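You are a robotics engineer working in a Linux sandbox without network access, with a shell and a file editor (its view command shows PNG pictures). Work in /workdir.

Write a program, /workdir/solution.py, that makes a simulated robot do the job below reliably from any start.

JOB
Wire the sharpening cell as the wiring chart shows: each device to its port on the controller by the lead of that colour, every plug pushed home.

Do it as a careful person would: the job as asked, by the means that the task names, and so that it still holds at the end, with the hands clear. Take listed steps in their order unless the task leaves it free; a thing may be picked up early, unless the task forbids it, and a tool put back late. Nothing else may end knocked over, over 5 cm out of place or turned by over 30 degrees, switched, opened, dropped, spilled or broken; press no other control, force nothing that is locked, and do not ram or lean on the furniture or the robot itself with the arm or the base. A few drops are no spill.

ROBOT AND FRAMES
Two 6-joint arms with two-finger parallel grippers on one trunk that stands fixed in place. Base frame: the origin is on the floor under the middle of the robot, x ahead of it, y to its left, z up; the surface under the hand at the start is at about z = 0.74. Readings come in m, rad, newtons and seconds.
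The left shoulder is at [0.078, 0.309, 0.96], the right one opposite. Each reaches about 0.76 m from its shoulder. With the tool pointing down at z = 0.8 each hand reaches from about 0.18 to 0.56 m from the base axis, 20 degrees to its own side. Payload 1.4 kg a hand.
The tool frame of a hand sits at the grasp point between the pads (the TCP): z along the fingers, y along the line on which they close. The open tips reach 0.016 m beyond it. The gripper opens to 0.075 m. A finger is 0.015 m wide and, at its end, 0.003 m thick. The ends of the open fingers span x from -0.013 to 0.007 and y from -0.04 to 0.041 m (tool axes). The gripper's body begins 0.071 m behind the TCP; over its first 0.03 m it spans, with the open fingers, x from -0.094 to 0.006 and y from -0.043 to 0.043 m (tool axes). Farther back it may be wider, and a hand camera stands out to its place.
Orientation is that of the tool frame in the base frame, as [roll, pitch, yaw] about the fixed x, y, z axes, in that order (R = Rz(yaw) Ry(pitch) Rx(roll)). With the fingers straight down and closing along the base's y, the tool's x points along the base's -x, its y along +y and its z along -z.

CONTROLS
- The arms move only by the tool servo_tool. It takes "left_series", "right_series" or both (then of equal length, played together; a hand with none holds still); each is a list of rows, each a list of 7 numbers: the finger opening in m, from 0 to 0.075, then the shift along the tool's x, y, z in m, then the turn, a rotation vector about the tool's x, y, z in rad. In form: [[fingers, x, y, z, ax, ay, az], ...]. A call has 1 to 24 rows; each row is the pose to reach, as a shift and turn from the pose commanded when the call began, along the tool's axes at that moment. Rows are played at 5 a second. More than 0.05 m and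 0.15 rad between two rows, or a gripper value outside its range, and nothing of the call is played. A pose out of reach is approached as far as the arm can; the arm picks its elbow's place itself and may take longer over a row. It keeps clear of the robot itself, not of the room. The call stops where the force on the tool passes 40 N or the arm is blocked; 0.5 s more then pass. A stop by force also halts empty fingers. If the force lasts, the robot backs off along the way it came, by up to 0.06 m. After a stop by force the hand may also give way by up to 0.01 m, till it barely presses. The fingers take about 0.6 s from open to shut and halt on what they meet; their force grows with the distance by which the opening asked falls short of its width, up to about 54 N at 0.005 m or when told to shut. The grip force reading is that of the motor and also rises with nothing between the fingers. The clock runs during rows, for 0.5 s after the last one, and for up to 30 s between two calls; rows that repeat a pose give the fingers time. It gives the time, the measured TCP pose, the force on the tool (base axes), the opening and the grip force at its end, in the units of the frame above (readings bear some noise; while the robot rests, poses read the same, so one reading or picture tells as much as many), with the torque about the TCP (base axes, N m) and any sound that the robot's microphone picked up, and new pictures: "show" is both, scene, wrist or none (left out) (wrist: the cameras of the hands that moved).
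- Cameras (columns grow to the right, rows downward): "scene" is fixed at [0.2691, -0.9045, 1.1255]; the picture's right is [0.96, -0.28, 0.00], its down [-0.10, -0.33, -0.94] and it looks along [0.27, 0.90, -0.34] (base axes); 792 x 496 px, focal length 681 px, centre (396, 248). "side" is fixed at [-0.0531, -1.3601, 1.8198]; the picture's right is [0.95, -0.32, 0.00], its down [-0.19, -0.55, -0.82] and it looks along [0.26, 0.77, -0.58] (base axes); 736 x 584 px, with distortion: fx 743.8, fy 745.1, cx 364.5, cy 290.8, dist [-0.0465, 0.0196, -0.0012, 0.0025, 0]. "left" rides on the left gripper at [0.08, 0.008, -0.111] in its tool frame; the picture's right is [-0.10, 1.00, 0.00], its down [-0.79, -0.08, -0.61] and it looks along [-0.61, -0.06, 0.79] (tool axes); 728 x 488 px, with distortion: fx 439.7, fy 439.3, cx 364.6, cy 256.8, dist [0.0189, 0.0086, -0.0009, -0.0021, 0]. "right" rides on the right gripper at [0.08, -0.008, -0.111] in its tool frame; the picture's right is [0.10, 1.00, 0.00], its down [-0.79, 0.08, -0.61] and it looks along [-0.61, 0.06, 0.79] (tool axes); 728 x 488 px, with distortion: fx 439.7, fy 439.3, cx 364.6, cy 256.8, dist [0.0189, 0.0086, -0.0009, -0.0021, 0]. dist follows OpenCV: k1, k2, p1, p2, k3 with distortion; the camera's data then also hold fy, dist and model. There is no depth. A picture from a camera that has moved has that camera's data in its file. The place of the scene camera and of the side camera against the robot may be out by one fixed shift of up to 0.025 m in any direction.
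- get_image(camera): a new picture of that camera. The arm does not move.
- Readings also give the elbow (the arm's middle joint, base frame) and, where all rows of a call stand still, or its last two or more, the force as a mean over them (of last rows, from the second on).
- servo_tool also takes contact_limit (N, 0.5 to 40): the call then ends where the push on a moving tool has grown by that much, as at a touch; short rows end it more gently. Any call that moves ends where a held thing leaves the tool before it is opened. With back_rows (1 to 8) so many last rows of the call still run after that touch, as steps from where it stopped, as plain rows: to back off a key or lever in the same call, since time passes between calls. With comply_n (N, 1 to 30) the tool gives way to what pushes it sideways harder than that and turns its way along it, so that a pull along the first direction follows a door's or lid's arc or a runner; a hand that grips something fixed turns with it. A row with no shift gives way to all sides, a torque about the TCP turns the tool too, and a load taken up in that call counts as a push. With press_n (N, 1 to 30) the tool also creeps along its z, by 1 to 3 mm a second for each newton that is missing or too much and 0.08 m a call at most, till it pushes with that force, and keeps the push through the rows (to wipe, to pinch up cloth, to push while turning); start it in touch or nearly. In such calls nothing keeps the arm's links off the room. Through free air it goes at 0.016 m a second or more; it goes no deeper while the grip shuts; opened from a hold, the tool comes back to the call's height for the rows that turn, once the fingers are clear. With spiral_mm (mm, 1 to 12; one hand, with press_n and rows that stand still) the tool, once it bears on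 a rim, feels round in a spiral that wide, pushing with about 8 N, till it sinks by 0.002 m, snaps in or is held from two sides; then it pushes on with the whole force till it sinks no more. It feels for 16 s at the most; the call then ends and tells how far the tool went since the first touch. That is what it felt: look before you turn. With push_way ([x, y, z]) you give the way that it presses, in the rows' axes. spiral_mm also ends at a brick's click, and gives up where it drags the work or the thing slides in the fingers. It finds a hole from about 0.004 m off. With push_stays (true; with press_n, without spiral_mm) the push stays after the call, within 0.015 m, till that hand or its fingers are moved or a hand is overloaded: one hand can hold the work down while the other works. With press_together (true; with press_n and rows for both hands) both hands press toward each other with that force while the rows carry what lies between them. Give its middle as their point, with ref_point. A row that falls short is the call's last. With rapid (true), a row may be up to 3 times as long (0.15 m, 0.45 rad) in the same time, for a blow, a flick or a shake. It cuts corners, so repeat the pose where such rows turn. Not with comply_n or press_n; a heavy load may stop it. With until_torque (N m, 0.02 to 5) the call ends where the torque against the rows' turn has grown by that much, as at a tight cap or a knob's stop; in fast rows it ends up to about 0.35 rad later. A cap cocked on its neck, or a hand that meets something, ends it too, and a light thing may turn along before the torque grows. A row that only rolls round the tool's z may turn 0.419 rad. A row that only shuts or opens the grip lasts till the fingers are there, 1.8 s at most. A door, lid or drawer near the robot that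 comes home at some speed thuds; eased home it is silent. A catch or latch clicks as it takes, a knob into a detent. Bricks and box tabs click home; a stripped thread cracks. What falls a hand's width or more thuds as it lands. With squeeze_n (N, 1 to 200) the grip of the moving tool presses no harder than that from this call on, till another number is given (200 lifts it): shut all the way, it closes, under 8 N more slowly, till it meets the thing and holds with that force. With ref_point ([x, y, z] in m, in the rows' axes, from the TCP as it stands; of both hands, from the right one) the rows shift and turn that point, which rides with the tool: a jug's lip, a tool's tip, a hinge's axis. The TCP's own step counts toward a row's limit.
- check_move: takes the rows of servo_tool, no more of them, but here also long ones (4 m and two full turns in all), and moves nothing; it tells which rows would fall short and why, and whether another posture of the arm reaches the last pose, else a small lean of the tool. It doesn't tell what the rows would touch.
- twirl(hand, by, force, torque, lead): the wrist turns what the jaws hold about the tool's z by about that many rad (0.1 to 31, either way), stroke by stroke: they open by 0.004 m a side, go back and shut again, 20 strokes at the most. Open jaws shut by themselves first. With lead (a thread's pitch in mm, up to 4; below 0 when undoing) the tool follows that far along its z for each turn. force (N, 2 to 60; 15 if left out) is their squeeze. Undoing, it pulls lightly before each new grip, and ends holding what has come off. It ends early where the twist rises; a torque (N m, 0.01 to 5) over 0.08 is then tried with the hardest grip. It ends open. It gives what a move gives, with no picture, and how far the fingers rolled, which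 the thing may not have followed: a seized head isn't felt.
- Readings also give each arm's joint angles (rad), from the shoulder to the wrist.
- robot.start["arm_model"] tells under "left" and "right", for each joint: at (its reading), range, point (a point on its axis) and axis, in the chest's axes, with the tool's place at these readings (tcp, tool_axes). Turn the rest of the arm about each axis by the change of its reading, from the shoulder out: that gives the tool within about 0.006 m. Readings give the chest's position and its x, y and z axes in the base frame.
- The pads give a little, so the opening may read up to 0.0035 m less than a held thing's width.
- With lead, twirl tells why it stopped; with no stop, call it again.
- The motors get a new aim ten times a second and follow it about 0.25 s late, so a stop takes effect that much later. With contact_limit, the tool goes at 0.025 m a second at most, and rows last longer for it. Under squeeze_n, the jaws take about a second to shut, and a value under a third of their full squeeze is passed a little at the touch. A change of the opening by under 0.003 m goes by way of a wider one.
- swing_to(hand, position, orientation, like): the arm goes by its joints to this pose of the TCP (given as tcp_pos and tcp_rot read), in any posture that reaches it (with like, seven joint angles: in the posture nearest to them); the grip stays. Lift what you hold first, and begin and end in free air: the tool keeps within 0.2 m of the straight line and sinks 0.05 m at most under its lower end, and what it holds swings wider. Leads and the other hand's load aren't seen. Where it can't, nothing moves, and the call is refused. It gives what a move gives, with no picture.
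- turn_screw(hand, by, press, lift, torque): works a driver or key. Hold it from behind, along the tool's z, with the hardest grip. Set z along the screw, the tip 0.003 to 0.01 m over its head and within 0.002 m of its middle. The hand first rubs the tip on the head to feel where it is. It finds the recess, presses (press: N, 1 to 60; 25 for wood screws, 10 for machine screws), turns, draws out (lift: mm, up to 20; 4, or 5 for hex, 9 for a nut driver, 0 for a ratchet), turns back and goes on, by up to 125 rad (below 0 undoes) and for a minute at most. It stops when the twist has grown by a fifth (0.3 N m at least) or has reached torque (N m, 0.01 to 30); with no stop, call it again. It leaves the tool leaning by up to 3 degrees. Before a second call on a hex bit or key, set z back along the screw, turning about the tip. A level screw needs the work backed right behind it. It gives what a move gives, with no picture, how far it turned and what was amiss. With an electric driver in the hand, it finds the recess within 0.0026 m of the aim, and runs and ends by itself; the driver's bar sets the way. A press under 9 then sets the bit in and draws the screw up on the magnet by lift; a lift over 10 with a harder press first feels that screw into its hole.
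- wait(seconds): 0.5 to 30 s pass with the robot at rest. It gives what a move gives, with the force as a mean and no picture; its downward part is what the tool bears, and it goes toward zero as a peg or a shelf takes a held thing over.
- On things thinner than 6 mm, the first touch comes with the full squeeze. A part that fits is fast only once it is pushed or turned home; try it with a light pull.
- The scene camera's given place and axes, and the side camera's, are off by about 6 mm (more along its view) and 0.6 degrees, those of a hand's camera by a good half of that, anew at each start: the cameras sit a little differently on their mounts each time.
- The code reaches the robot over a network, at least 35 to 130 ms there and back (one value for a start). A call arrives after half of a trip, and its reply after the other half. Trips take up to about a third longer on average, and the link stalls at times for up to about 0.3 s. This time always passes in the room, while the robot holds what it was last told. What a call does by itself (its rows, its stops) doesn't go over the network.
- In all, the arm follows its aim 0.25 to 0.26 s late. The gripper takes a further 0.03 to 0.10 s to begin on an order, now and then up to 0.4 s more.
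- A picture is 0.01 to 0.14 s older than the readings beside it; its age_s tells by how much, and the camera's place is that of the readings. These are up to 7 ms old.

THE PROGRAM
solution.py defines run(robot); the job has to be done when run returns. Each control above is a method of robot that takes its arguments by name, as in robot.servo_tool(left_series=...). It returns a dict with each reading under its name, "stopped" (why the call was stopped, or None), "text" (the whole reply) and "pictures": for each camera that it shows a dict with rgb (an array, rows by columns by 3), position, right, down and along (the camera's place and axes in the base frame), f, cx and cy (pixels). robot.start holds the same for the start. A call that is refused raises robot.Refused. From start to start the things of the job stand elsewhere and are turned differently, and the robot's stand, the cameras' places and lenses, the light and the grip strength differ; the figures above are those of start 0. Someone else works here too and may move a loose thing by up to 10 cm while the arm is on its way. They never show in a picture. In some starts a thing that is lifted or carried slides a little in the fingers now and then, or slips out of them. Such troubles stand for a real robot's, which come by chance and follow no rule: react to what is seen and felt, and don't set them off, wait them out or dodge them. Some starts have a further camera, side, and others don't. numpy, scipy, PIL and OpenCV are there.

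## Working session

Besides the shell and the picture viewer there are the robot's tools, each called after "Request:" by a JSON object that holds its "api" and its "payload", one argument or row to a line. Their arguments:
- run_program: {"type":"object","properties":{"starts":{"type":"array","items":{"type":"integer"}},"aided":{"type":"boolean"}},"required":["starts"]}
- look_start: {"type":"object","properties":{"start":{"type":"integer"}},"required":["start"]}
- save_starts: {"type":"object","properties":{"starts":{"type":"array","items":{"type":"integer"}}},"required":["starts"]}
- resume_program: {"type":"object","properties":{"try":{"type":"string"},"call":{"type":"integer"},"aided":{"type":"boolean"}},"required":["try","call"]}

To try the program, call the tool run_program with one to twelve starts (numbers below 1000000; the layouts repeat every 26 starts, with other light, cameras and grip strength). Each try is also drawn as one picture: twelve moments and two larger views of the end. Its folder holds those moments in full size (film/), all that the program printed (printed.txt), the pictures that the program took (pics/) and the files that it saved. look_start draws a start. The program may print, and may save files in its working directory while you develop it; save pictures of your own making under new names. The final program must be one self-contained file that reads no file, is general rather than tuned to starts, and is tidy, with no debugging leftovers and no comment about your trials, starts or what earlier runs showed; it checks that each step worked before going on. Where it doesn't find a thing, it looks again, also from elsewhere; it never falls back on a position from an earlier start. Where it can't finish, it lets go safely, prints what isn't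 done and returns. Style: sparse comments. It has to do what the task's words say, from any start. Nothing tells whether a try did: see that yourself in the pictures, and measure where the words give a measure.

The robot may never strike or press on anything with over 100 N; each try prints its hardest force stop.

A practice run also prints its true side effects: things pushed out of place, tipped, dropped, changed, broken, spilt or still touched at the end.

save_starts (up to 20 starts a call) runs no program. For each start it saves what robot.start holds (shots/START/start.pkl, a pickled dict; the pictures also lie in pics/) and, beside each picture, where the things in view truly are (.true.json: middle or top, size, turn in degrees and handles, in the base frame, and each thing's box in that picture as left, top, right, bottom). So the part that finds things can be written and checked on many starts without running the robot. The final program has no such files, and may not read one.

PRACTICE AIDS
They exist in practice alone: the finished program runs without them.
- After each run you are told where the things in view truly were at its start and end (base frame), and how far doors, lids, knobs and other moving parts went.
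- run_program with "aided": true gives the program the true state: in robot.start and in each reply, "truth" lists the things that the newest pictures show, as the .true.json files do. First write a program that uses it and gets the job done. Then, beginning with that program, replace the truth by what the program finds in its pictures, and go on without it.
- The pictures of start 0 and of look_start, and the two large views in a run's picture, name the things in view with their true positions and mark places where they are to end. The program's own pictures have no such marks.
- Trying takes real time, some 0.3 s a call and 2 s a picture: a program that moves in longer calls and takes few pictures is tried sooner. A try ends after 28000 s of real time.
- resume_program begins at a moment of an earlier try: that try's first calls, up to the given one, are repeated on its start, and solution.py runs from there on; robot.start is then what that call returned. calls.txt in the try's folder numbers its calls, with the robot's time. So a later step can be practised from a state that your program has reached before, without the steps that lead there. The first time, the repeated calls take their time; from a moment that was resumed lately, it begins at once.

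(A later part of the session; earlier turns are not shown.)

```bash
cd /workdir && cat src/f_plan.py src/i_job.py
```

```text
FRONT, REAR = 0.002, 0.008
SPREAD, RELEASE = 0.012, 0.007


def grid(*axes):
    return [a.ravel() for a in np.meshgrid(*axes, indexing='ij')]


def short(value, want):
    return np.maximum(1 - value / want, 0) ** 2


def turn_between(A, B):
    return np.arccos(np.clip(((A[..., :3, :3] * B[..., :3, :3]).sum((-1, -2)) - 1) / 2, -1, 1))


def width_in(colour, H):
    """How wide a plug is between the pads."""
    return 2 * (np.abs(H[..., 1, :2]) @ (np.array(PLUGS[colour][0][:2]) - BEVEL) + BEVEL)


def pin_tip(colour):
    half, pin, _ = PLUGS[colour]
    return EZ * (half[2] + pin)


def effort(arm, q):
    """How near many postures come to the joints' limits and to the arm's full length."""
    margin = arm.chain.margin(q)
    return np.where(margin > 0.04, 3 * short(margin, 0.25) + 3 * short(q[:, 2] - arm.chain.lo[2], 0.6), np.inf)


def strain(arm, T, opening):
    """How awkward it is for an arm to work at each pose, by its joints, the things around and earlier failures."""
    q = arm.postures(T)
    cost = effort(arm, q) + 3 * short(arm.chain.margin(arm.postures(shifted(T, 0.03 * EZ))), 0.1)
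    ok = np.isfinite(cost) & arm.admitted(np.nan_to_num(q))
    balls = hand_balls(arm.side, round(opening, 3))
    want = np.clip(0.004 + 0.15 * (0.016 - balls[:, 2]), 0, 0.018)
    balls = placed(T[ok], balls)
    free = (np.minimum(arm.room.clearance(balls), balls[..., 2] - balls[..., 3] - TABLE) / want)[:, 12:].min(1)
    cost[ok] += np.where(free > 0.2, 6 * short(free, 1), np.inf)
    for other in arm.room.tried:
        cost += 3 * short(turn_between(T, other) + 30 * np.linalg.norm(T[:, :3, 3] - other[:3, 3], axis=1), 1.2)
    return np.where(ok, cost, np.inf), q


def seated(cal, socket, colour, yaw):
    return frame(turns(EZ, yaw) @ DOWN, cal.socket(socket) + [0, 0, PLUGS[colour][0][2]])


def insertion(arm, socket, colour, grips):
    """For each grip: how awkward it is at best to put the plug in a socket, and the plug's pose when home."""
    k, yaw = grid(np.arange(len(grips)), np.array([-90, 90] if colour == 'blue' else range(0, 360, 10)) * DEG)
    P, H = seated(arm.cal, socket, colour, yaw), grips[k]
    T = P @ inv(H)
    cost, q = strain(arm, T, 0.013 + RELEASE)
    phi = np.arctan2(H[:, 0, 2], H[:, 2, 2])
    cost[(np.abs(phi - 22 * DEG) > 28 * DEG) | (((PAD - H[:, :3, 3]) * H[:, :3, 2]).sum(1) > 0.003)] = np.inf
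    ok = np.flatnonzero(np.isfinite(cost))
    for force, price in ((11, np.inf), (15, 4), (20, 1)) if len(ok) else ():
        aims = arm.bent(q[ok], apply(H[ok], pin_tip(colour)), force)
        cost[ok[~arm.admitted(aims) | (arm.chain.margin(aims) < 0.01)]] += price
    cost += ((phi - 28 * DEG) / 0.35) ** 2 + 0.5 * np.nan_to_num(q[:, 4] - np.pi / 2) ** 2 + 0.3 * (1 + T[:, 0, 0])
    best = cost.reshape(len(grips), -1).argmin(1) + np.searchsorted(k, np.arange(len(grips)))
    return cost[best], P[best]


def rear_grips(colour):
    """The grips from which a plug can be pushed home, and what speaks against each."""
    phi, psi, depth = grid(np.arange(10, 41, 5) * DEG, np.arange(4) * np.pi / 2, (REAR, REAR - 0.002))
    return held(phi, psi, depth - PLUGS[colour][0][2]), 500 * (REAR - depth)


def front_grips(colour):
    """The grips that leave a plug's rear free for the other hand, and what speaks against each."""
    phi, psi = grid(np.array([105, 120, -165, -150, -135, -120, -105, -90]) * DEG, np.arange(4) * np.pi / 2)
    return held(phi, psi, PLUGS[colour][0][2] - FRONT), end_on(phi)


def end_on(phi):
    """The cost of holding a plug so that the hand's camera looks along it."""
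    return 1.5 * np.cos(phi + 33 * DEG) ** 6


def picking(arm, plug, colour, front):
    """The best way for an arm to take a loose plug by its front or its rear: cost, tool pose and opening.

    The fingers may stand a little askew to the plug, as it turns when they shut.
    """
    half, P = PLUGS[colour][0], plug.pose
    phi, psi, skew = grid(np.arange(-175, 181, 5) * DEG, np.arange(24) * 15 * DEG, np.arange(-2, 3) * 13 * DEG)
    if front:
        cost = np.where(phi > 0, np.maximum(118 - phi / DEG, 0) / 10, np.hypot(1, np.maximum(phi / DEG + 77, 0) / 8)) ** 2
    else:
        cost = (np.maximum(phi / DEG - 108, 0) / 11) ** 2 + (np.maximum(-76 - phi / DEG, 0) / 6) ** 2
        cost += np.where((np.abs(phi / DEG - 25) < 16) & (np.abs(np.sin(2 * psi)) < 0.1), 0, 3.5)
    R = P[:3, :3] @ turns(-EZ, psi) @ turns(EX, skew) @ turns(-EY, phi)
    keep = (R[:, 2, 2] < -0.5) & (np.abs(R[:, 2, 1]) < 0.42) & (cost < 14)
    if not keep.any():
        return np.inf, None, None
    cost, phi, psi, skew, R = (a[keep] for a in (cost, phi, psi, skew, R))
    T = frame(R, apply(P, EZ * (half[2] - FRONT if front else 0.006 - half[2])) - R @ PAD)
    opening = width_in(colour, inv(T) @ P) + SPREAD + 0.016 * np.abs(skew)

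    def fingers(xs, outward, z):
        x, way, out = grid(xs, (-1, 1), outward)
        y = way * (opening[:, None] / 2 + out)
        return apply(T, np.stack(np.broadcast_arrays(x, y, z), -1))

    lift = np.maximum(arm.room.level(P[:3, 3]) + 0.0005 - fingers((-0.003, 0.006), (0.002,), 0.016)[..., 2].min(1), 0)
    T = shifted(T, np.outer(lift, EZ))
    cost += (strain(arm, T, 2 * half[1] + SPREAD)[0] + end_on(phi) + (lift / 0.004) ** 2 + np.where(lift > 0.007, np.inf, 0)
             + 1.5 * np.sin(2 * psi) ** 2 + (skew / 0.27) ** 2 + (R[:, 2, 1] / 0.28) ** 2
             + (np.arcsin(R[:, 2, 0]) + 10 * DEG) ** 2 / 0.8 ** 2
             + 12 * clutter(plug, colour, fingers((-0.005, 0, 0.005), (-0.004, -0.001, 0.002), 0.013)))
    best = cost.argmin()
    return cost[best], T[best], opening[best]


def crowding(giver, H, taker, grips, colour):
    """For each grip of the taker: how tight it is between the two hands while the plug changes hands."""
    cost = []
    for G in grips:
        worst = np.inf
        for open_giver, open_taker, back_giver, back_taker in ((0, 0, 0, 0), (0, 0.5, 0, 0), (0, 1, 0, 0), (0, 1, 0, 0.01),
                                                               (0, 1, 0, 0.025), (1, 0, 0, 0), (1, 0, 0.012, 0)):
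            a = hand_balls(giver.side, round(width_in(colour, H) + open_giver * SPREAD, 4), True)
            b = hand_balls(taker.side, round(width_in(colour, G) + open_taker * SPREAD, 4), True)
            want = 0.004 + 0.07 * (0.032 - a[:, 2, None] - b[:, 2])
            worst = min(worst, (gaps(placed(backed(np.eye(4), back_giver), a),
                                     placed(backed(H @ inv(G), back_taker), b)) / want).min())
        cost.append(8 * short(worst, 1) + 2 * (G[1, :3] @ H[1, :3]) ** 2 if worst > 0.1 else np.inf)
    return np.array(cost)


def meeting(giver, taker, grips, costs, homes, spot, anchor, shun):
    """Where two hands best meet to pass a plug: the cost, the plug's pose and the taker's grip.

    homes are the plug's later poses by each grip, spot is where the plug had best be, anchor is a point
    that its cable passes, and shun holds poses of the plug that did not work.
    """
    rng = np.random.default_rng(len(shun))
    usable = np.flatnonzero(np.isfinite(costs) & (costs < costs.min() + 4))
    if not len(usable):
        return np.inf, None, None
    k = rng.choice(usable, 16000)
    P = frame(Rot.random(len(k), random_state=rng).as_matrix(),
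              rng.uniform([0.33, -0.2, 0.89], [0.52, 0.2, 0.97], (len(k), 3)))
    for spread in (0.25, 0.12, 0.06, 0):
        poses = P @ inv(giver.plug), P @ inv(grips[k])
        qa, qb = giver.postures(poses[0]), taker.postures(poses[1])
        cost = costs[k] + effort(giver, qa) + 2 * effort(taker, qb)
        ok = np.flatnonzero(np.isfinite(cost))
        for arm, T in zip((giver, taker), poses):
            ok = ok[arm.chain.margin(arm.postures(backed(T[ok], 0.05))) > 0.05][:1500]
        if not len(ok):
            return np.inf, None, None
        P, k, cost, across = P[ok], k[ok], cost[ok], poses[1][ok, :3, 0]
        a, b = giver.lumps(qa[ok])[1], taker.lumps(qb[ok])[1]
        both, d = np.concatenate([a, b], 1), gaps(a, b)
        free = np.minimum(giver.room.clearance(both).min(1),
                          np.minimum(d[:, 6:].min((1, 2)), d[..., 6:].min((1, 2))) - 0.015)
        span = np.linalg.norm(anchor - apply(P, TAIL), axis=1)
        bend = (anchor - apply(P, TAIL)) / span[:, None]
        cost += (8 * short(free, 0.05) + np.where(free < 0.015, np.inf, 0)
                 + 3 * short((both[..., 2] - both[..., 3]).min(1) - TOP, 0.13)
                 + ((P[:, :3, 3] - spot) ** 2).sum(1) / 0.15 ** 2
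                 + np.maximum(span - 0.2, 0) ** 2 / (0.05 if giver.anchor is None else 0.03) ** 2
                 + 0.5 * (1 + (bend * P[:, :3, 2]).sum(1)) + 0.5 * (1 + ((bend - 0.5 * EZ) * across).sum(1))
                 + 0.15 * turn_between(P, giver.T @ giver.plug) ** 2)
        if homes is not None:
            cost += 0.15 * turn_between(P, homes[k]) ** 2
        for Q in shun:
            cost += 4 * short(turn_between(P, Q) + 5 * np.linalg.norm(P[:, :3, 3] - Q[:3, 3], axis=1), 1.2)
        best = np.argsort(cost)[:30]
        if spread:
            again = np.tile(best, 30)
            noise = rng.normal(size=(len(again), 6)) * spread * (np.arange(len(again)) >= len(best))[:, None]
            P = frame(Rot.from_rotvec(noise[:, :3]).as_matrix() @ P[again, :3, :3], P[again, :3, 3] + 0.1 * noise[:, 3:])
            k = k[again]
    return cost[best[0]], P[best[0]], grips[k[best[0]]]


def viewpoint(arm, targets, distance, shun=(), slant=0.0):
    """A pose from which the hand camera sees some places clear of the fingers: its cost, the pose and the line of sight.

    slant is the wanted angle from the vertical; shun holds lines of sight to differ from.
    """
    yaw, lean, side = grid(np.arange(-90, 91, 15) * DEG, np.arange(-15, 46, 7.5) * DEG, np.arange(-2, 3) * 12 * DEG)
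    mount, R = arm.cal.mount(arm.hand), attitude(yaw, lean, side)
    ray = R @ mount[:3, :3] @ unit([0, -0.3, 1])
    T = frame(R, np.mean(targets, axis=0) - distance * ray - R @ mount[:3, 3])
    T = shifted(T, -ray * (np.maximum(0.925 - T[:, 2, 3], 0) / np.maximum(-ray[:, 2], 0.3))[:, None])
    q = arm.postures(T)
    cost = 0.4 * effort(arm, q) + 2 * (np.arccos(-ray[:, 2]) - slant) ** 2 + 0.3 * side ** 2 + 0.1 * yaw ** 2
    for other in shun:
        cost += 5 * short(np.linalg.norm(ray - other, axis=1), 0.6)
    ok = np.isfinite(cost)
    if ok.any():
        cameras = T[ok] @ mount
        seen = apply(inv(cameras), targets)
        x, y = np.abs(seen[..., 0] / seen[..., 2]), seen[..., 1] / seen[..., 2]
        hidden = np.clip(np.max([x - 0.68, -0.47 - y, y + 0.2 - 1.2 * x, y - 0.2], axis=0) / 0.1, 0, 1)
        sight = targets + np.linspace(0.1, 0.6, 7)[:, None, None, None] * (cameras[:, None, :3, 3] - targets)
        hidden = np.maximum(hidden, short(np.maximum(arm.room.clearance(np.insert(sight, 3, 0, axis=3)).min(0), 0), 0.015))
        cost[ok] += 5 * hidden.mean(1) + np.where(arm.clearance(q[ok], alone=True) > 0.02, 0, np.inf)
    best = cost.argmin()
    return cost[best], T[best], ray[best]
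WIRING = {'green': ('2', 'lamp'), 'yellow': ('3', 'sensor'), 'blue': ('CAM', 'camera'), 'red': ('MOTOR', 'relay')}
AROUND = np.array([[1, 0, 0], [0, 1, 0], [-1, 0, 0], [0, -1, 0]])
# Where to look for a lost plug, from the middle between its lead's sockets.
SEARCH = np.array([[0.17, 0, 0], [0.2, 0.17, 0], [0.2, -0.17, 0], [0, 0.08, 0], [0, -0.08, 0], [0.05, 0.3, 0],
                   [0.05, -0.3, 0]]) + (TABLE - TOP) * EZ


def distinct(places):
    kept = []
    for place in places:
        if all(norm(place - other) > 0.04 for other in kept):
            kept.append(place)
    return kept


class Job:
    def __init__(self, robot):
        start, hands = robot.start, ('left', 'right')
        chains = {hand: Chain(start['arm_model'][hand], np.round(start['chest position'], 3)) for hand in hands}
        mounts = {hand: inv(chain.fk(chain.q0)) @ View(start['pictures'][hand]).T for hand, chain in chains.items()}
        self.cal = Calibration(chains, mounts)
        self.room = Room(self.cal)
        self.arms = [Arm(robot, hand, chain, self.room) for hand, chain in chains.items()]
        self.arms[0].other, self.arms[1].other = self.arms[::-1]
        self.seen = {colour: [] for colour in PLUGS}

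    def survey(self):
        """Finds the row of boxes and calibrates both arms on it."""
        for arm in self.arms:
            park(arm)
        for arm in self.arms[::-1]:
            for x, y in ((0.33, 0.05), (0.38, 0.0), (0.29, 0.0), (0.36, 0.14), (0.42, 0.08), (0.33, -0.08)):
                arm.travel(frame(attitude(-20 * DEG * arm.side, 10 * DEG), [x, y * arm.side, 0.97]))
                view = arm.look()
                self.cal.learn_tips(view)
                if self.cal.learn(view):
                    break
            else:
                raise Setback('the controller was not found')
            for x, y, z, yaw, lean, side in ((0.02, 0.0, 0.9, -25, 25, 0), (-0.03, -0.04, 0.93, -30, 10, -20),
                                             (0.0, 0.05, 0.88, 10, 15, 15), (0.0, 0.14, 0.95, -60, 0, 0),
                                             (0.0, 0.28, 0.95, 0, 10, 0)):
                T = frame(attitude(arm.side * yaw * DEG, lean * DEG, arm.side * side * DEG),
                          [*(self.cal.place + [x, y * arm.side]), z])
                q = arm.joints(T)
                if q is not None and arm.clearance(q[None])[0] > 0.015:
                    arm.travel(T)
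                    view = arm.look()
                    self.cal.learn_tips(view)
                    self.cal.learn(view)
            park(arm)
        say('survey', self.cal.place, [len(t) for t in self.cal.tips.values()], len(self.cal.sights))  #D

    def look_at(self, targets, distance, earlier=(), slant=0.0):
        """Looks at some places with the hand that sees them best, from another side than earlier pictures did."""
        centre = np.mean(targets, axis=0)
        earlier = [view for view in earlier if view.inside(view.project(centre), 20)]
        shun = [unit(centre - view.T[:3, 3]) for view in earlier]
        options = []
        for arm in self.arms:
            cost, T, _ = viewpoint(arm, np.array(targets), distance, shun, slant)
            options.append((cost + sum(view.hand != arm.hand for view in earlier[-1:]) + apart(arm.T, T)[0], arm, T))
        cost, arm, T = cheapest(options)
        if not np.isfinite(cost):
            return None
        park(arm.other)
        arm.opening = 0.0
        arm.travel(T)
        return arm.look()

    def order(self):
        """Looks over the table; returns the leads' colours, those that lie on others first."""
        above = set()
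        for side in (-1, 1):
            targets = [apply(self.cal.row, [x, side * y, TABLE]) for x in (0.14, 0.23, 0.32) for y in (0, 0.17, 0.34)]
            view = self.look_at(targets, 0.4)
            if view is not None:
                dump('over', view, 'red', [])  #D
                above |= overlaps(view, self.room)
                for colour, places in self.seen.items():
                    places += [view.on_level(uv, TABLE + 0.006) for uv in blobs(view, colour, self.room)]
        order, left = [], list(WIRING)
        while left:
            order.append(min(left, key=lambda colour: sum((other, colour) in above for other in left)))
            left.remove(order[-1])
        say('order', order, above, {c: len(distinct(p)) for c, p in self.seen.items()})  #D
        return order

    def open_sockets(self, colour):
        return [name for name in WIRING[colour] if name not in self.room.plugged]

    def middle(self, colour):
        return np.mean([self.cal.socket(name) for name in WIRING[colour]], axis=0)

    def find(self, colour):
        """A lead's loose plugs."""
        count = len(self.open_sockets(colour))
        search = list(self.middle(colour) + SEARCH)
        targets = distinct(self.seen[colour])[:count] or [search.pop(0)]
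        views, plugs, hints, chased = [], [], [], []
        for k in range(12):
            spread = 0.025 if hints or count == 2 else 0.07
            view = self.look_at([place + spread * way for place in targets for way in AROUND], 0.27, views)
            if view is not None:
                views.append(view)
                hints = find_plugs(views, colour, self.room, plugs)
                dump('find', view, colour, [inv(view.T) @ plug.pose for plug in plugs])  #D
                say('find', colour, k, view.hand, [fmt(plug.pose[:3, 3]) for plug in plugs], len(hints), truths(colour))  #D
            if len(plugs) >= count or plugs and k >= 2:
                break
            chased += targets
            hints = [place for place in hints if sum(norm(place - other) < 0.04 for other in chased) < 3]
            targets = distinct(hints + (targets if hints and k == 0 else []))[:count - len(plugs)]
            if not targets and view is not None:
                targets = [place for place in cable_end(view, colour, self.room, self.middle(colour))
                           if all(norm(place - other) > 0.06 for other in chased)]
            if not targets and not search:
                break
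            targets = targets or [search.pop(0)]
        self.seen[colour] = [plug.pose[:3, 3] for plug in plugs]
        if not plugs:
            raise Setback('no loose %s plug is in sight' % colour)
        return plugs

    def plan(self, colour, plugs):
        """Which plug goes to which socket, which arm picks it up, and whether by its front."""
        sockets, (grips, costs) = self.open_sockets(colour), rear_grips(colour)
        fits = {(arm, name): min((insertion(arm, name, colour, grips)[0] + costs).min(), 15)
                for arm in self.arms for name in sockets}
        options = []
        for plug, arm, front in product(plugs, self.arms, (True, False)):
            cost = picking(arm, plug, colour, front)[0]
            # The device comes first, since the lead's other plug gets dragged about and a port is easier to reach.
            options += [(cost + fits[arm.other if front else arm, name] + 5 * (name == WIRING[colour][0])
                         + 6 * abs(plug.pose[1, 3] - self.cal.socket(name)[1]), plug, name, arm, front) for name in sockets]
        cost, plug, socket, arm, front = cheapest(options)
        say('plan', colour, socket, cost, plug.pose[:3, 3], plug.pose[:3, 2], arm.hand, 'front' if front else 'rear')  #D
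        if not np.isfinite(cost):
            raise Setback('the %s plug is out of reach' % colour)
        return plug, socket, arm, front

    def connect(self, colour):
        """Puts one loose plug of a lead in one of its sockets."""
        plugs = self.find(colour)
        plug, socket, arm, front = self.plan(colour, plugs)
        others = [other.pose for other in plugs if other is not plug]
        ends = [self.cal.socket(name) + 0.06 * EZ for name in WIRING[colour] if name in self.room.plugged]
        arm.anchor = arm.other.anchor = ends[0] if ends else None
        anchor = (ends + [apply(P, TAIL) for P in others + [plug.pose]])[0]
        spot = np.r_[(plug.pose[:2, 3] + self.cal.socket(socket)[:2]) / 2, 0.91]
        pick(arm, colour, plug, front)
        for _ in range(3):
            if insertion(arm, socket, colour, arm.plug[None])[0][0] < 12:
                break
            hand_over(arm, colour, socket, spot, anchor)
            arm = arm.other
        job_save(self, colour=colour, socket=socket, hand=arm.hand)  #D
        if not any(insert(arm, colour, socket) for _ in range(3)):
            raise Setback('the %s plug did not go into %s' % (colour, socket))
        axes = (arm.T @ arm.plug)[:3, :3]
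        self.room.plugged[socket] = Seat(colour, np.arctan2(-axes[0, 1], axes[1, 1]))
        self.room.tried.clear()
        self.seen[colour] = [P[:3, 3] for P in others]
        let_go(arm)
        say('DONE', colour, socket)  #D

    def recover(self, colour):
        """Lays down what a hand still holds and takes both hands away."""
        holder = next((arm for arm in self.arms if arm.plug is not None and arm.gap > 0.0015), None)
        for arm in sorted(self.arms, key=lambda arm: arm is holder):
            for attempt in range(4):
                try:
                    if arm is holder and arm.plug is not None and attempt < 3:
                        lay_down(arm, colour, self.middle(colour))
                        self.seen[colour].insert(0, np.r_[arm.T[:2, 3], TABLE])
                    elif arm.T[2, 3] < 1.0:
                        arm.plug = None
                        arm.grip(max(arm.opening, arm.gap + RELEASE), 3)
                        arm.withdraw(0.02, 0.02)
                    park(arm)
                    break
                except Setback:
                    say('in recover:', sys.exc_info()[1])  #D
                    arm.withdraw(0.015, 0.025)
            arm.plug = None

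    def inspect(self):
        """Looks at the seated plugs, and counts those as loose that are not seen upright in their sockets."""
        for group in (('camera', 'sensor'), ('CAM', '1', '2', '3', '4', 'MOTOR'), ('lamp', 'relay')):
            doubted, views = [name for name in group if name in self.room.plugged], []
            while doubted and len(views) < 3:
                view = self.look_at([self.cal.socket(name) + 0.015 * EZ for name in doubted], 0.24, views, 40 * DEG)
                if view is None:
                    break
                views.append(view)
                self.cal.learn(view)
                doubted = [name for name in doubted if not stands(view, name, self.room)]
                dump('check', view, 'red', [])  #D
            for name in doubted:
                say('NOT SEATED', name)  #D
                self.seen[self.room.plugged.pop(name).colour].insert(0, self.cal.socket(name))

    def wire(self):
        order = self.order()
        for _ in range(4):
            for colour in order:
                setbacks = 0
                while self.open_sockets(colour) and setbacks < 4:
                    try:
                        job_save(self, colour=colour, order=order)  #D
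                        self.connect(colour)
                    except Setback:
                        say('SETBACK', colour, sys.exc_info()[1])  #D
                        setbacks += 1
                        self.recover(colour)
            self.inspect()
            if not any(self.open_sockets(colour) for colour in order):
                break
            if CALLS[0] > 1500: break  #D


def run(robot):
    robot = Spy(robot)  #D
    job = Job(robot)
    job.survey()
    job.wire()
    for arm in job.arms:
        park(arm)
    print('plugged:', sorted(job.room.plugged))
    say('END', TIMES)  #D
```

```bash
cd /workdir && cat src/g_find.py src/x_dev.py dev.py l.py m.py
```

```text
LAMP = np.array([[0.058 + 0.023 * np.cos(a), -0.2 + 0.023 * np.sin(a), z]
                 for a in np.arange(12) * np.pi / 6 for z in (0.785, 0.872)])
# A loose plug: its pose, and pairs of a picture and the plug's pose in that picture's camera.
Plug = namedtuple('Plug', 'pose sights')


def lead_mask(view, colour, room):
    """The pixels of a lead's colour over the table, without the lamp and the lead's seated plugs."""
    mask = (view.tint(colour) > 0.5).astype(np.uint8)
    plugs = [CORNERS * [0.011, 0.011, 0.019] + [0, SOCKETS[name], TOP + 0.019]
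             for name, seat in room.plugged.items() if seat.colour == colour]
    for body in [LAMP] * (colour != 'blue') + plugs:
        points = apply(inv(view.T) @ room.cal.row, body)
        if points[:, 2].min() > 0.02:
            cv2.fillConvexPoly(mask, cv2.convexHull(np.round(view.pixels(points)).astype(np.int32)), 0)
    v, u = np.nonzero(mask)
    x, y, _ = view.on_level(np.c_[u, v], TABLE).T
    mask[v, u] = (0.1 < x) & (x < room.cal.place[0] + 0.42) & (np.abs(y) < 0.7)
    return mask


def overlaps(view, room):
    """The pairs of colours in which a picture shows the first lead lying across the second."""
    masks = {colour: cv2.morphologyEx(lead_mask(view, colour, room), cv2.MORPH_OPEN, np.ones((2, 2))) for colour in PLUGS}
    found = set()
    for upper, lower in permutations(masks, 2):
        _, _, stats, ends = cv2.connectedComponentsWithStats(cv2.dilate(masks[upper], disc(9)) & masks[lower])
        for a, b in combinations(ends[1:][stats[1:, 4] >= 4], 2):
            line = np.linspace(a, b, 11)
            if norm(a - b) < 32 and sample(masks[upper].astype(np.float32), line[4:7]).min() > 0.6:
                found.add((upper, lower))
    return found


def blobs(view, colour, room):
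    """The pixels at which something of a lead's colour is as thick as a plug's body."""
    mask = lead_mask(view, colour, room)
    depth = cv2.distanceTransform(mask, cv2.DIST_L2, 5)
    v, u = np.nonzero(mask)
    thick = np.zeros(mask.shape, np.float32)
    thick[v, u] = (depth[v, u] - 0.5) * apply(inv(view.T), view.on_level(np.c_[u, v], TABLE + 0.006))[:, 2] / view.f[0]
    count, labels = cv2.connectedComponents((thick > 0.0036).astype(np.uint8))
    found = []
    for i in range(1, count):
        v, u = np.nonzero(labels == i)
        weight = thick[v, u] - 0.0035
        if len(u) >= 8 and 0.0044 < thick[v, u].max() < 0.016:
            found.append((weight.sum() / view.scale(view.on_level([u[0], v[0]], TABLE)) ** 2,
                          np.average(np.c_[u, v], axis=0, weights=weight)))
    return [uv for _, uv in sorted(found, key=lambda blob: -blob[0])[:4]]


def crossing_point(a, uv_a, b, uv_b):
    """Where the rays through two pixels of two pictures come closest, by how much they miss, and their angle."""
    ray_a, ray_b = unit(a.rays(uv_a)), unit(b.rays(uv_b))
    normal = np.cross(ray_a, ray_b)
    depth, _, miss = np.linalg.lstsq(np.c_[ray_a, -ray_b, unit(normal)], b.T[:3, 3] - a.T[:3, 3], rcond=None)[0]
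    return a.T[:3, 3] + depth * ray_a, abs(miss), norm(normal)


def cable_at_rear(view, colour, C):
    """How much more of the colour continues behind a plug's body than ahead of it, from -1 to 1."""
    half = PLUGS[colour][0]
    tint = cv2.dilate(view.tint(colour), disc(3))
    outline = cv2.convexHull(view.pixels(apply(C, CORNERS * half)).astype(np.float32))
    seen = []
    for way in (-1, 1):
        uv = view.pixels(apply(C, np.outer(way * (half[2] + np.arange(0.002, 0.02, 0.0015)), EZ)))
        uv = uv[[cv2.pointPolygonTest(outline, (float(u), float(v)), True) < -2 for u, v in uv]][:6]
        seen.append(sample(tint, uv).mean() if len(uv) else 0.0)
    return float(seen[0] - seen[1])


def pointing(yaw, dip, roll=0.0):
    return turns(EZ, yaw) @ turns(EY, np.pi / 2 + dip) @ turns(EZ, roll)


def fit_loose(views, pixels, colour, centre, guess=None):
    """How well a plug fits that two pictures show at these pixels, and that plug."""
    half = PLUGS[colour][0]
    yaw, dip = grid(np.arange(24) * 15 * DEG, np.array([-50, -25, 0, 20, 40, 60, 80]) * DEG)
    along = np.r_[-half[2] - np.array([0.011, 0.007, 0.003]), np.linspace(-1, 1, 4) * (half[2] - 0.004)]
    inset = np.r_[0.001, 0.0015, 0.002, [0.004] * 4]
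    spines = centre + along[:, None] * pointing(yaw, dip)[:, None, :, 2]
    misfit = 0.002 * np.abs(dip)
    for view, uv in zip(views, pixels):
        scale = view.scale(centre)
        field = outline_field(view, colour, uv, 0.04 * scale)
        outside = field(view.project(spines.reshape(-1, 3)) + uv - view.project(centre)).reshape(len(yaw), -1) / scale
        misfit += np.clip(outside + inset, 0, 0.005).sum(1)
    starts = [] if guess is None else [guess]
    for k in np.argsort(misfit)[:25]:
        R = pointing(yaw[k], dip[k])
        if len(starts) < 3 and all(R[:, 2] @ other[:, 2] < 0.8 for other in starts):
            starts.append(R)
    shifts = [view.rays(uv) - view.rays(view.project(centre)) for view, uv in zip(views, pixels)]
    cameras = [shifted(view.T, -shift * view.f[0] / view.scale(centre)) for view, shift in zip(views, shifts)]

    def fit(P):
        P, agree, disagree = fit_plug(views, colour, P, [0.006] * 3 + [0.3] * 3, cameras, 0.003)
        rear = max(cable_at_rear(view, colour, view.fitted) for view in views)
        flat = np.exp(-(P[2, 2] ** 2 + min(P[2, 1] ** 2, P[2, 0] ** 2 + (colour == 'blue'))) / 0.15 ** 2)
        return (agree - 0.6 * disagree + 0.5 * (min(rear, 0.6) - 0.6) + 0.03 * flat,
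                Plug(P, [(view, view.fitted) for view in views]))

    score, plug = max((fit(frame(R, centre)) for R in starts), key=lambda option: option[0])
    rolls = np.array([45, 90, 135] if colour == 'blue' else [30, 60]) * DEG
    rolled = [fit(plug.pose @ frame(turns(EZ, roll), np.zeros(3))) for roll in rolls if score < 0.95]
    return max([(score, plug)] + rolled, key=lambda option: option[0])


def resting(plug, colour, room):
    """Lays a plug's pose flat if it nearly is, and on what is under it if it nearly touches that."""
    (half, pin, pin_half), P = PLUGS[colour], plug.pose
    yaw, dip = np.arctan2(P[1, 2], P[0, 2]), -np.arcsin(P[2, 2])
    if dip > 45 * DEG:
        return plug
    R = pointing(yaw, dip).T @ P[:3, :3]
    roll = np.arctan2(R[1, 0], R[0, 0])
    square = np.round(roll / (np.pi / 2)) * np.pi / 2
    P = frame(pointing(yaw, dip * (abs(dip) > 4 * DEG), roll if abs(roll - square) > 10 * DEG else square), P[:3, 3])
    lowest = min(apply(P, CORNERS * (np.array(half) - BEVEL))[:, 2].min() - BEVEL,
                 apply(P, EZ * (half[2] + pin))[2] - min(pin_half, 0.002))
    above = lowest - room.level(P[:3, 3])
    ray = P[:3, 3] - plug.sights[0][0].T[:3, 3]
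    return plug._replace(pose=shifted(P, -above * ray / ray[2]) if -0.015 < above < 0.008 else P)


def find_plugs(views, colour, room, known):
    """Adds to the known plugs those that the last picture and an earlier one both show.

    Returns the places of what looks like a plug but is not yet known.
    """
    def is_new(view, uv, within):
        return all(norm(uv - view.project(plug.pose[:3, 3])) > within * view.scale(plug.pose[:3, 3]) for plug in known)

    def open_blobs(view):
        return [uv for uv in view.blobs if is_new(view, uv, 0.016)]

    last = views[-1]
    last.blobs = blobs(last, colour, room)
    found = []
    for uv in open_blobs(last):
        pairs = [(*crossing_point(last, uv, view, other), view, other) for view in views[:-1] for other in open_blobs(view)]
        pairs = [pair for pair in pairs if pair[1] < 0.01 and pair[2] > 0.22 and TABLE - 0.025 < pair[0][2] < 0.88]
        for centre, _, _, view, other in sorted(pairs, key=lambda pair: pair[1] - 0.01 * pair[2])[:2]:
            found.append(fit_loose([last, view], [uv, other], colour, centre))
            if found[-1][0] > 0.8:
                break
    for score, plug in sorted(found, key=lambda option: -option[0]):
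        say('  fit', score, plug.pose[:3, 3], plug.pose[:3, 2], plug.pose[2, :2])  #D
        if score > 0.45 and is_new(last, last.project(plug.pose[:3, 3]), 0.012):
            known.append(resting(plug, colour, room))
    return [view.on_level(uv, TABLE + 0.01) for view in views[::-1] for uv in open_blobs(view)]


def find_again(view, plug, colour, room):
    """Fits a known plug anew in a closer picture; None if it is not there any more."""
    place = plug.pose[:3, 3]
    miss, uv = cheapest([(norm(uv - view.project(place)), uv) for uv in blobs(view, colour, room)] + [(np.inf, None)])
    if miss > 0.025 * view.scale(place):
        return None
    ray = unit(place - view.T[:3, 3])
    earlier, C = min(plug.sights, key=lambda sight: unit(place - sight[0].T[:3, 3]) @ ray)
    score, found = fit_loose([view, earlier], [uv, earlier.pixels(C[:3, 3])], colour, view.on_level(uv, place[2]),
                             plug.pose[:3, :3])
    say('  again', score, found.pose[:3, 3], found.pose[:3, 2], found.pose[2, :2])  #D
    return resting(found, colour, room) if score > 0.45 else None


def cable_end(view, colour, room, origin):
    """A place just beyond the farthest piece of a lead that a picture shows, in a list; empty if it shows none."""
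    v, u = np.nonzero(cv2.morphologyEx(lead_mask(view, colour, room), cv2.MORPH_OPEN, np.ones((3, 3))))
    if len(u) < 60:
        return []
    end = max(view.on_level(np.c_[u, v], TABLE)[::5], key=lambda place: norm(place - origin))
    return [end + 0.03 * unit((end - origin) * [1, 1, 0])]


def stands(view, socket, room):
    """Whether a picture shows a plug upright in its socket."""
    seat = room.plugged[socket]
    home = seated(room.cal, socket, *seat)
    P, agree, disagree = fit_plug([view], seat.colour, home, [0.004, 0.004, 0.001, 0.12, 0.12, 0.3])
    say('stands', socket, (P - home)[:3, 3] * 1e3, 'tilt', np.arccos(-P[2, 2]) / DEG, agree, disagree, truthof(view, P, seat.colour))  #D
    return agree - 0.6 * disagree > 0.45 and -P[2, 2] > np.cos(11 * DEG) and apart(P, home)[0] < 0.012


def clutter(plug, colour, points):
    """For many sets of points near a loose plug: the share at which the pictures show a cable or another plug."""
    local = apply(inv(plug.pose), points.reshape(-1, 3))
    maybe, seen = np.ones(len(local)), np.zeros(len(local))
    for view, C in plug.sights:
        body = np.zeros(view.sat.shape, np.uint8)
        outline = view.pixels(apply(C, CORNERS * (np.array(PLUGS[colour][0]) + 0.0008)))
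        cv2.fillConvexPoly(body, cv2.convexHull(np.round(outline).astype(np.int32)), 1)
        uv = view.pixels(apply(C, local))
        hidden = np.maximum(sample(body, uv), ~view.inside(uv))
        filled = sample(((view.sat > 0.48) & (view.sat * view.val > 0.09)).astype(np.float32), uv) * (1 - hidden)
        maybe, seen = maybe * np.maximum(filled, hidden), np.maximum(seen, filled)
    return (maybe * seen).reshape(points.shape[:-1]).mean(-1)
import pickle, time, sys
TIMES={}
np.set_printoptions(precision=3,suppress=True,linewidth=200)
NUM=[0]; LOG=[]
def show(v): return (255*np.clip(v.rgb*.75,0,1)**.8).astype(np.uint8)
def fmt(a):
    if isinstance(a,(float,np.floating)): return '%.4g'%a if abs(a)<.1 else '%.2f'%a
    if isinstance(a,np.ndarray) and a.dtype.kind=='f': return '('+' '.join(('%.3f' if np.abs(a).max()<1.001 else '%.1f')%x for x in a.ravel())+')'
    return str(a)
def say(*a):
    t=CALLS[0] if 'CALLS' in globals() else 0
    with open('log.txt','a') as f: f.write('%4d '%t+' '.join(fmt(x) for x in a)+'\n')
def gripinfo(H):
    phi,s=grip_of(H); R=turns(-EY,phi)@H[:3,:3]; off=(PAD-H[:3,3])@np.cross(EY,H[:3,2])
    return '[phi %.1f psi %.0f s %.1f off %.1f y %.1f]'%(phi/DEG,np.arctan2(R[1,0],R[0,0])/DEG,s*1e3,off*1e3,H[1,3]*1e3)
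def draw_plug(im,v,colour,C,col=(255,0,255)):
    half,pin,_=PLUGS[colour]
    p,n=plug_outline(v,colour,C); P=apply(C,p); uv=v.pixels(P)+n*(BEVEL*v.f[0]/P[:,2])[:,None]
    for u in np.vstack([uv,v.pixels(apply(C,[[0,0,half[2]+pin]]))]):
        if v.inside(u,1): im[int(round(u[1])),int(round(u[0]))]=col
    return im
def crop(im,u,r=90,k=2):
    return cv2.resize(cv2.getRectSubPix(im,(2*r,2*r),(float(round(u[0]))+.5,float(round(u[1]))+.5)),None,fx=k,fy=k,interpolation=cv2.INTER_NEAREST)
def put(n,im): cv2.imwrite(n+'.jpg',im[...,::-1],[1,93])
def dump(tag,views,colour,Cs=None,marks=()):
    n='d%04d_%s'%(CALLS[0],tag)
    with open('views.pkl','ab') as f: pickle.dump((tag,colour,Cs,[{k:getattr(v,k,None) for k in ('call','hand','T','tool','mount','fitted','q','way','hands')} for v in (views if isinstance(views,list) else [views])]),f)
    if Cs is not None:
        im=show(views)
        for C in Cs:
            try: draw_plug(im,views,colour,C)
            except Exception: pass
        return put(n,im)
    o=[]
    for v in views if isinstance(views,list) else [views]:
        im=show(v)
        try:
            draw_plug(im,v,colour,v.fitted)
            for m in marks:
                u=np.round(v.project(m)).astype(int)
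                if v.inside(u,1): im[u[1],u[0]]=(0,255,255)
            o.append(crop(im,np.clip(v.pixels(v.fitted[:3,3]),90,v.size-90)))
        except Exception: o.append(cv2.resize(im,(360,360)))
    put(n,np.hstack(o))
VERBOSE=[0]; TRUTH=[None]; CALLS=[0]
def truthof(view,P,colour):
    T=TRUTH[0]
    if not T: return ''
    T=[t for t in (T['things'] if isinstance(T,dict) else T) if t['name']==colour+' plug']
    if not T: return ''
    half,pin,_=PLUGS[colour]; c=apply(P,[0,0,pin/2-.005])
    t=min(T,key=lambda t:norm(t['centre']-c))
    return 'TRUE %s tilt %s yaw %s'%(fmt((c-t['centre'])*1e3),t.get('tilt'),t.get('yaw'))
def truths(colour):
    T=TRUTH[0]
    if not T: return ''
    return 'TRUE '+' '.join('%s t%s y%s z%s'%(t['centre'],t.get('tilt'),t.get('yaw'),t.get('foot_top_z')) for t in (T['things'] if isinstance(T,dict) else T) if t['name']==colour+' plug')
T0=time.time()
class Spy:
    def __init__(s,robot): s.r=robot; s.start=robot.start; s.Refused=robot.Refused
    def __getattr__(s,n):
        def f(**k):
            t0=time.time()
            try: r=getattr(s.r,n)(**k)
            except s.Refused as e: say('   ! REFUSED',n,str(e)[:150]); raise
            CALLS[0]+=1; TIMES[n]=round(TIMES.get(n,0)+time.time()-t0,1); TIMES['cpu']=round(time.process_time()); TIMES['sim']=r.get('time_s'); TIMES['wall']=round(time.time()-T0)
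            if r.get('truth'): TRUTH[0]=r['truth']
            ex={a[:22]:str(b)[:110] for a,b in r.items() if 'out of reach' in a or 'sound' in a or 'heard' in a or 'micro' in a}
            if ex or r.get('stopped'): say('   !',n,r.get('stopped'),ex)
            return r
        return f
def job_save(job,name=None,**kw):
    rs=[a.robot for a in job.arms]
    for a in job.arms: a.robot=None; a.reply={k:v for k,v in a.reply.items() if k!='pictures'}
    d=lambda o:{k:v for k,v in o.__dict__.items()}
    S=dict(cal={k:v for k,v in d(job.cal).items() if k!='chains'},chains={h:d(c) for h,c in job.cal.chains.items()},room=dict(tried=job.room.tried,plugged={k:tuple(v) for k,v in job.room.plugged.items()}),
        arms=[{k:v for k,v in d(a).items() if k not in('chain','cal','room','other')} for a in job.arms],job={k:v for k,v in d(job).items() if k not in('cal','room','arms','robot')},calls=CALLS[0],kw=kw)
    pickle.dump(S,open(name or 's%04d.pkl'%CALLS[0],'wb'))
    for a,r in zip(job.arms,rs): a.robot=r
def job_load(robot,name):
    S=pickle.load(open(name,'rb'))
    def mk(C,d): o=C.__new__(C); o.__dict__.update(d); return o
    job=mk(Job,S['job']); job.robot=robot; job.cal=mk(Calibration,S['cal']); job.cal.chains={h:mk(Chain,c) for h,c in S['chains'].items()}
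    job.room=mk(Room,S['room']); job.room.cal=job.cal; job.room.plugged={k:Seat(*v) for k,v in job.room.plugged.items()}; job.arms=[mk(Arm,a) for a in S['arms']]
    for a,b in zip(job.arms,job.arms[::-1]): a.robot,a.chain,a.cal,a.room,a.other=robot,job.cal.chains[a.hand],job.cal,job.room,b
    CALLS[0]=S['calls']; return job,S['kw']
import glob,json,time
from mont import *
for f in sorted(glob.glob('/workdir/src/[a-w]_*.py')): exec(compile(open(f).read(),f,'exec'))
say=lambda *a:None
np.set_printoptions(precision=4,suppress=True,linewidth=170)
def truth(s):
    T={}
    for c in ['scene','right','left','side']:
        for t in json.load(open(f'/workdir/shots/{s}/pics/000_{c}.true.json'))['things']:
            if 'plug' in t['name']: T[(t['name'].split()[0],tuple(t['centre']))]=t
    return T
def show(v): return (255*np.clip(v.rgb*.75,0,1)**.8).astype(np.uint8)
def meas(r,h): return frame(Rot.from_euler('xyz',r[h+'_tcp_rot']).as_matrix(),r[h+'_tcp_pos'])
from PIL import Image
def dumps(run,tags=None):
    out=[]
    with open(f'/workdir/runs/{run}/views.pkl','rb') as f:
        while True:
            try: d=pickle.load(f)
            except EOFError: break
            if tags is None or d[0] in tags: out.append(d)
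    return out
def view_of(run,d):
    calls=[int(l.split()[0]) for l in open(f'/workdir/runs/{run}/calls.txt') if 'get_image' in l]
    files=sorted((f for f in glob.glob(f'/workdir/runs/{run}/pics/*.png') if '/000_' not in f),key=lambda f:int(f.split('/')[-1].split('_')[0]))
    n=files[len(files)-len(calls)+calls.index(d['call'])][:-4]
    p=json.load(open(n+'.json')); p['rgb']=np.array(Image.open(n+'.png').convert('RGB'))
    v=View(p); v.__dict__.update(d); return v
def wrap(a): return (a+np.pi)%(2*np.pi)-np.pi
def lying(colour, place, yaw, level=TABLE):
    along = np.array([np.cos(yaw), np.sin(yaw), 0])
    return frame(np.c_[EZ, np.cross(along, EZ), along], [place[0], place[1], level + PLUGS[colour][0][0]])


import sys,re
run,a,b=sys.argv[1],int(sys.argv[2]),int(sys.argv[3]); skip=sys.argv[4] if len(sys.argv)>4 else '^$'
for l in open(f'/workdir/runs/{run}/log.txt'):
    if a<=int(l.split()[0])<=b and not re.search(skip,l): print(l.rstrip()[:190])
import sys,cv2,os
from mont import *
# m.py out cols total_width files...
ims=[]
for f in sys.argv[4:]:
    if os.path.exists(f):
        i=cv2.imread(f)[...,::-1].copy(); cv2.putText(i,os.path.basename(f)[:-4],(4,16),0,.55,(255,0,255),1,cv2.LINE_AA); ims.append(i)
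save(sys.argv[1],mont(ims,int(sys.argv[2]),int(sys.argv[3]) or None))
```

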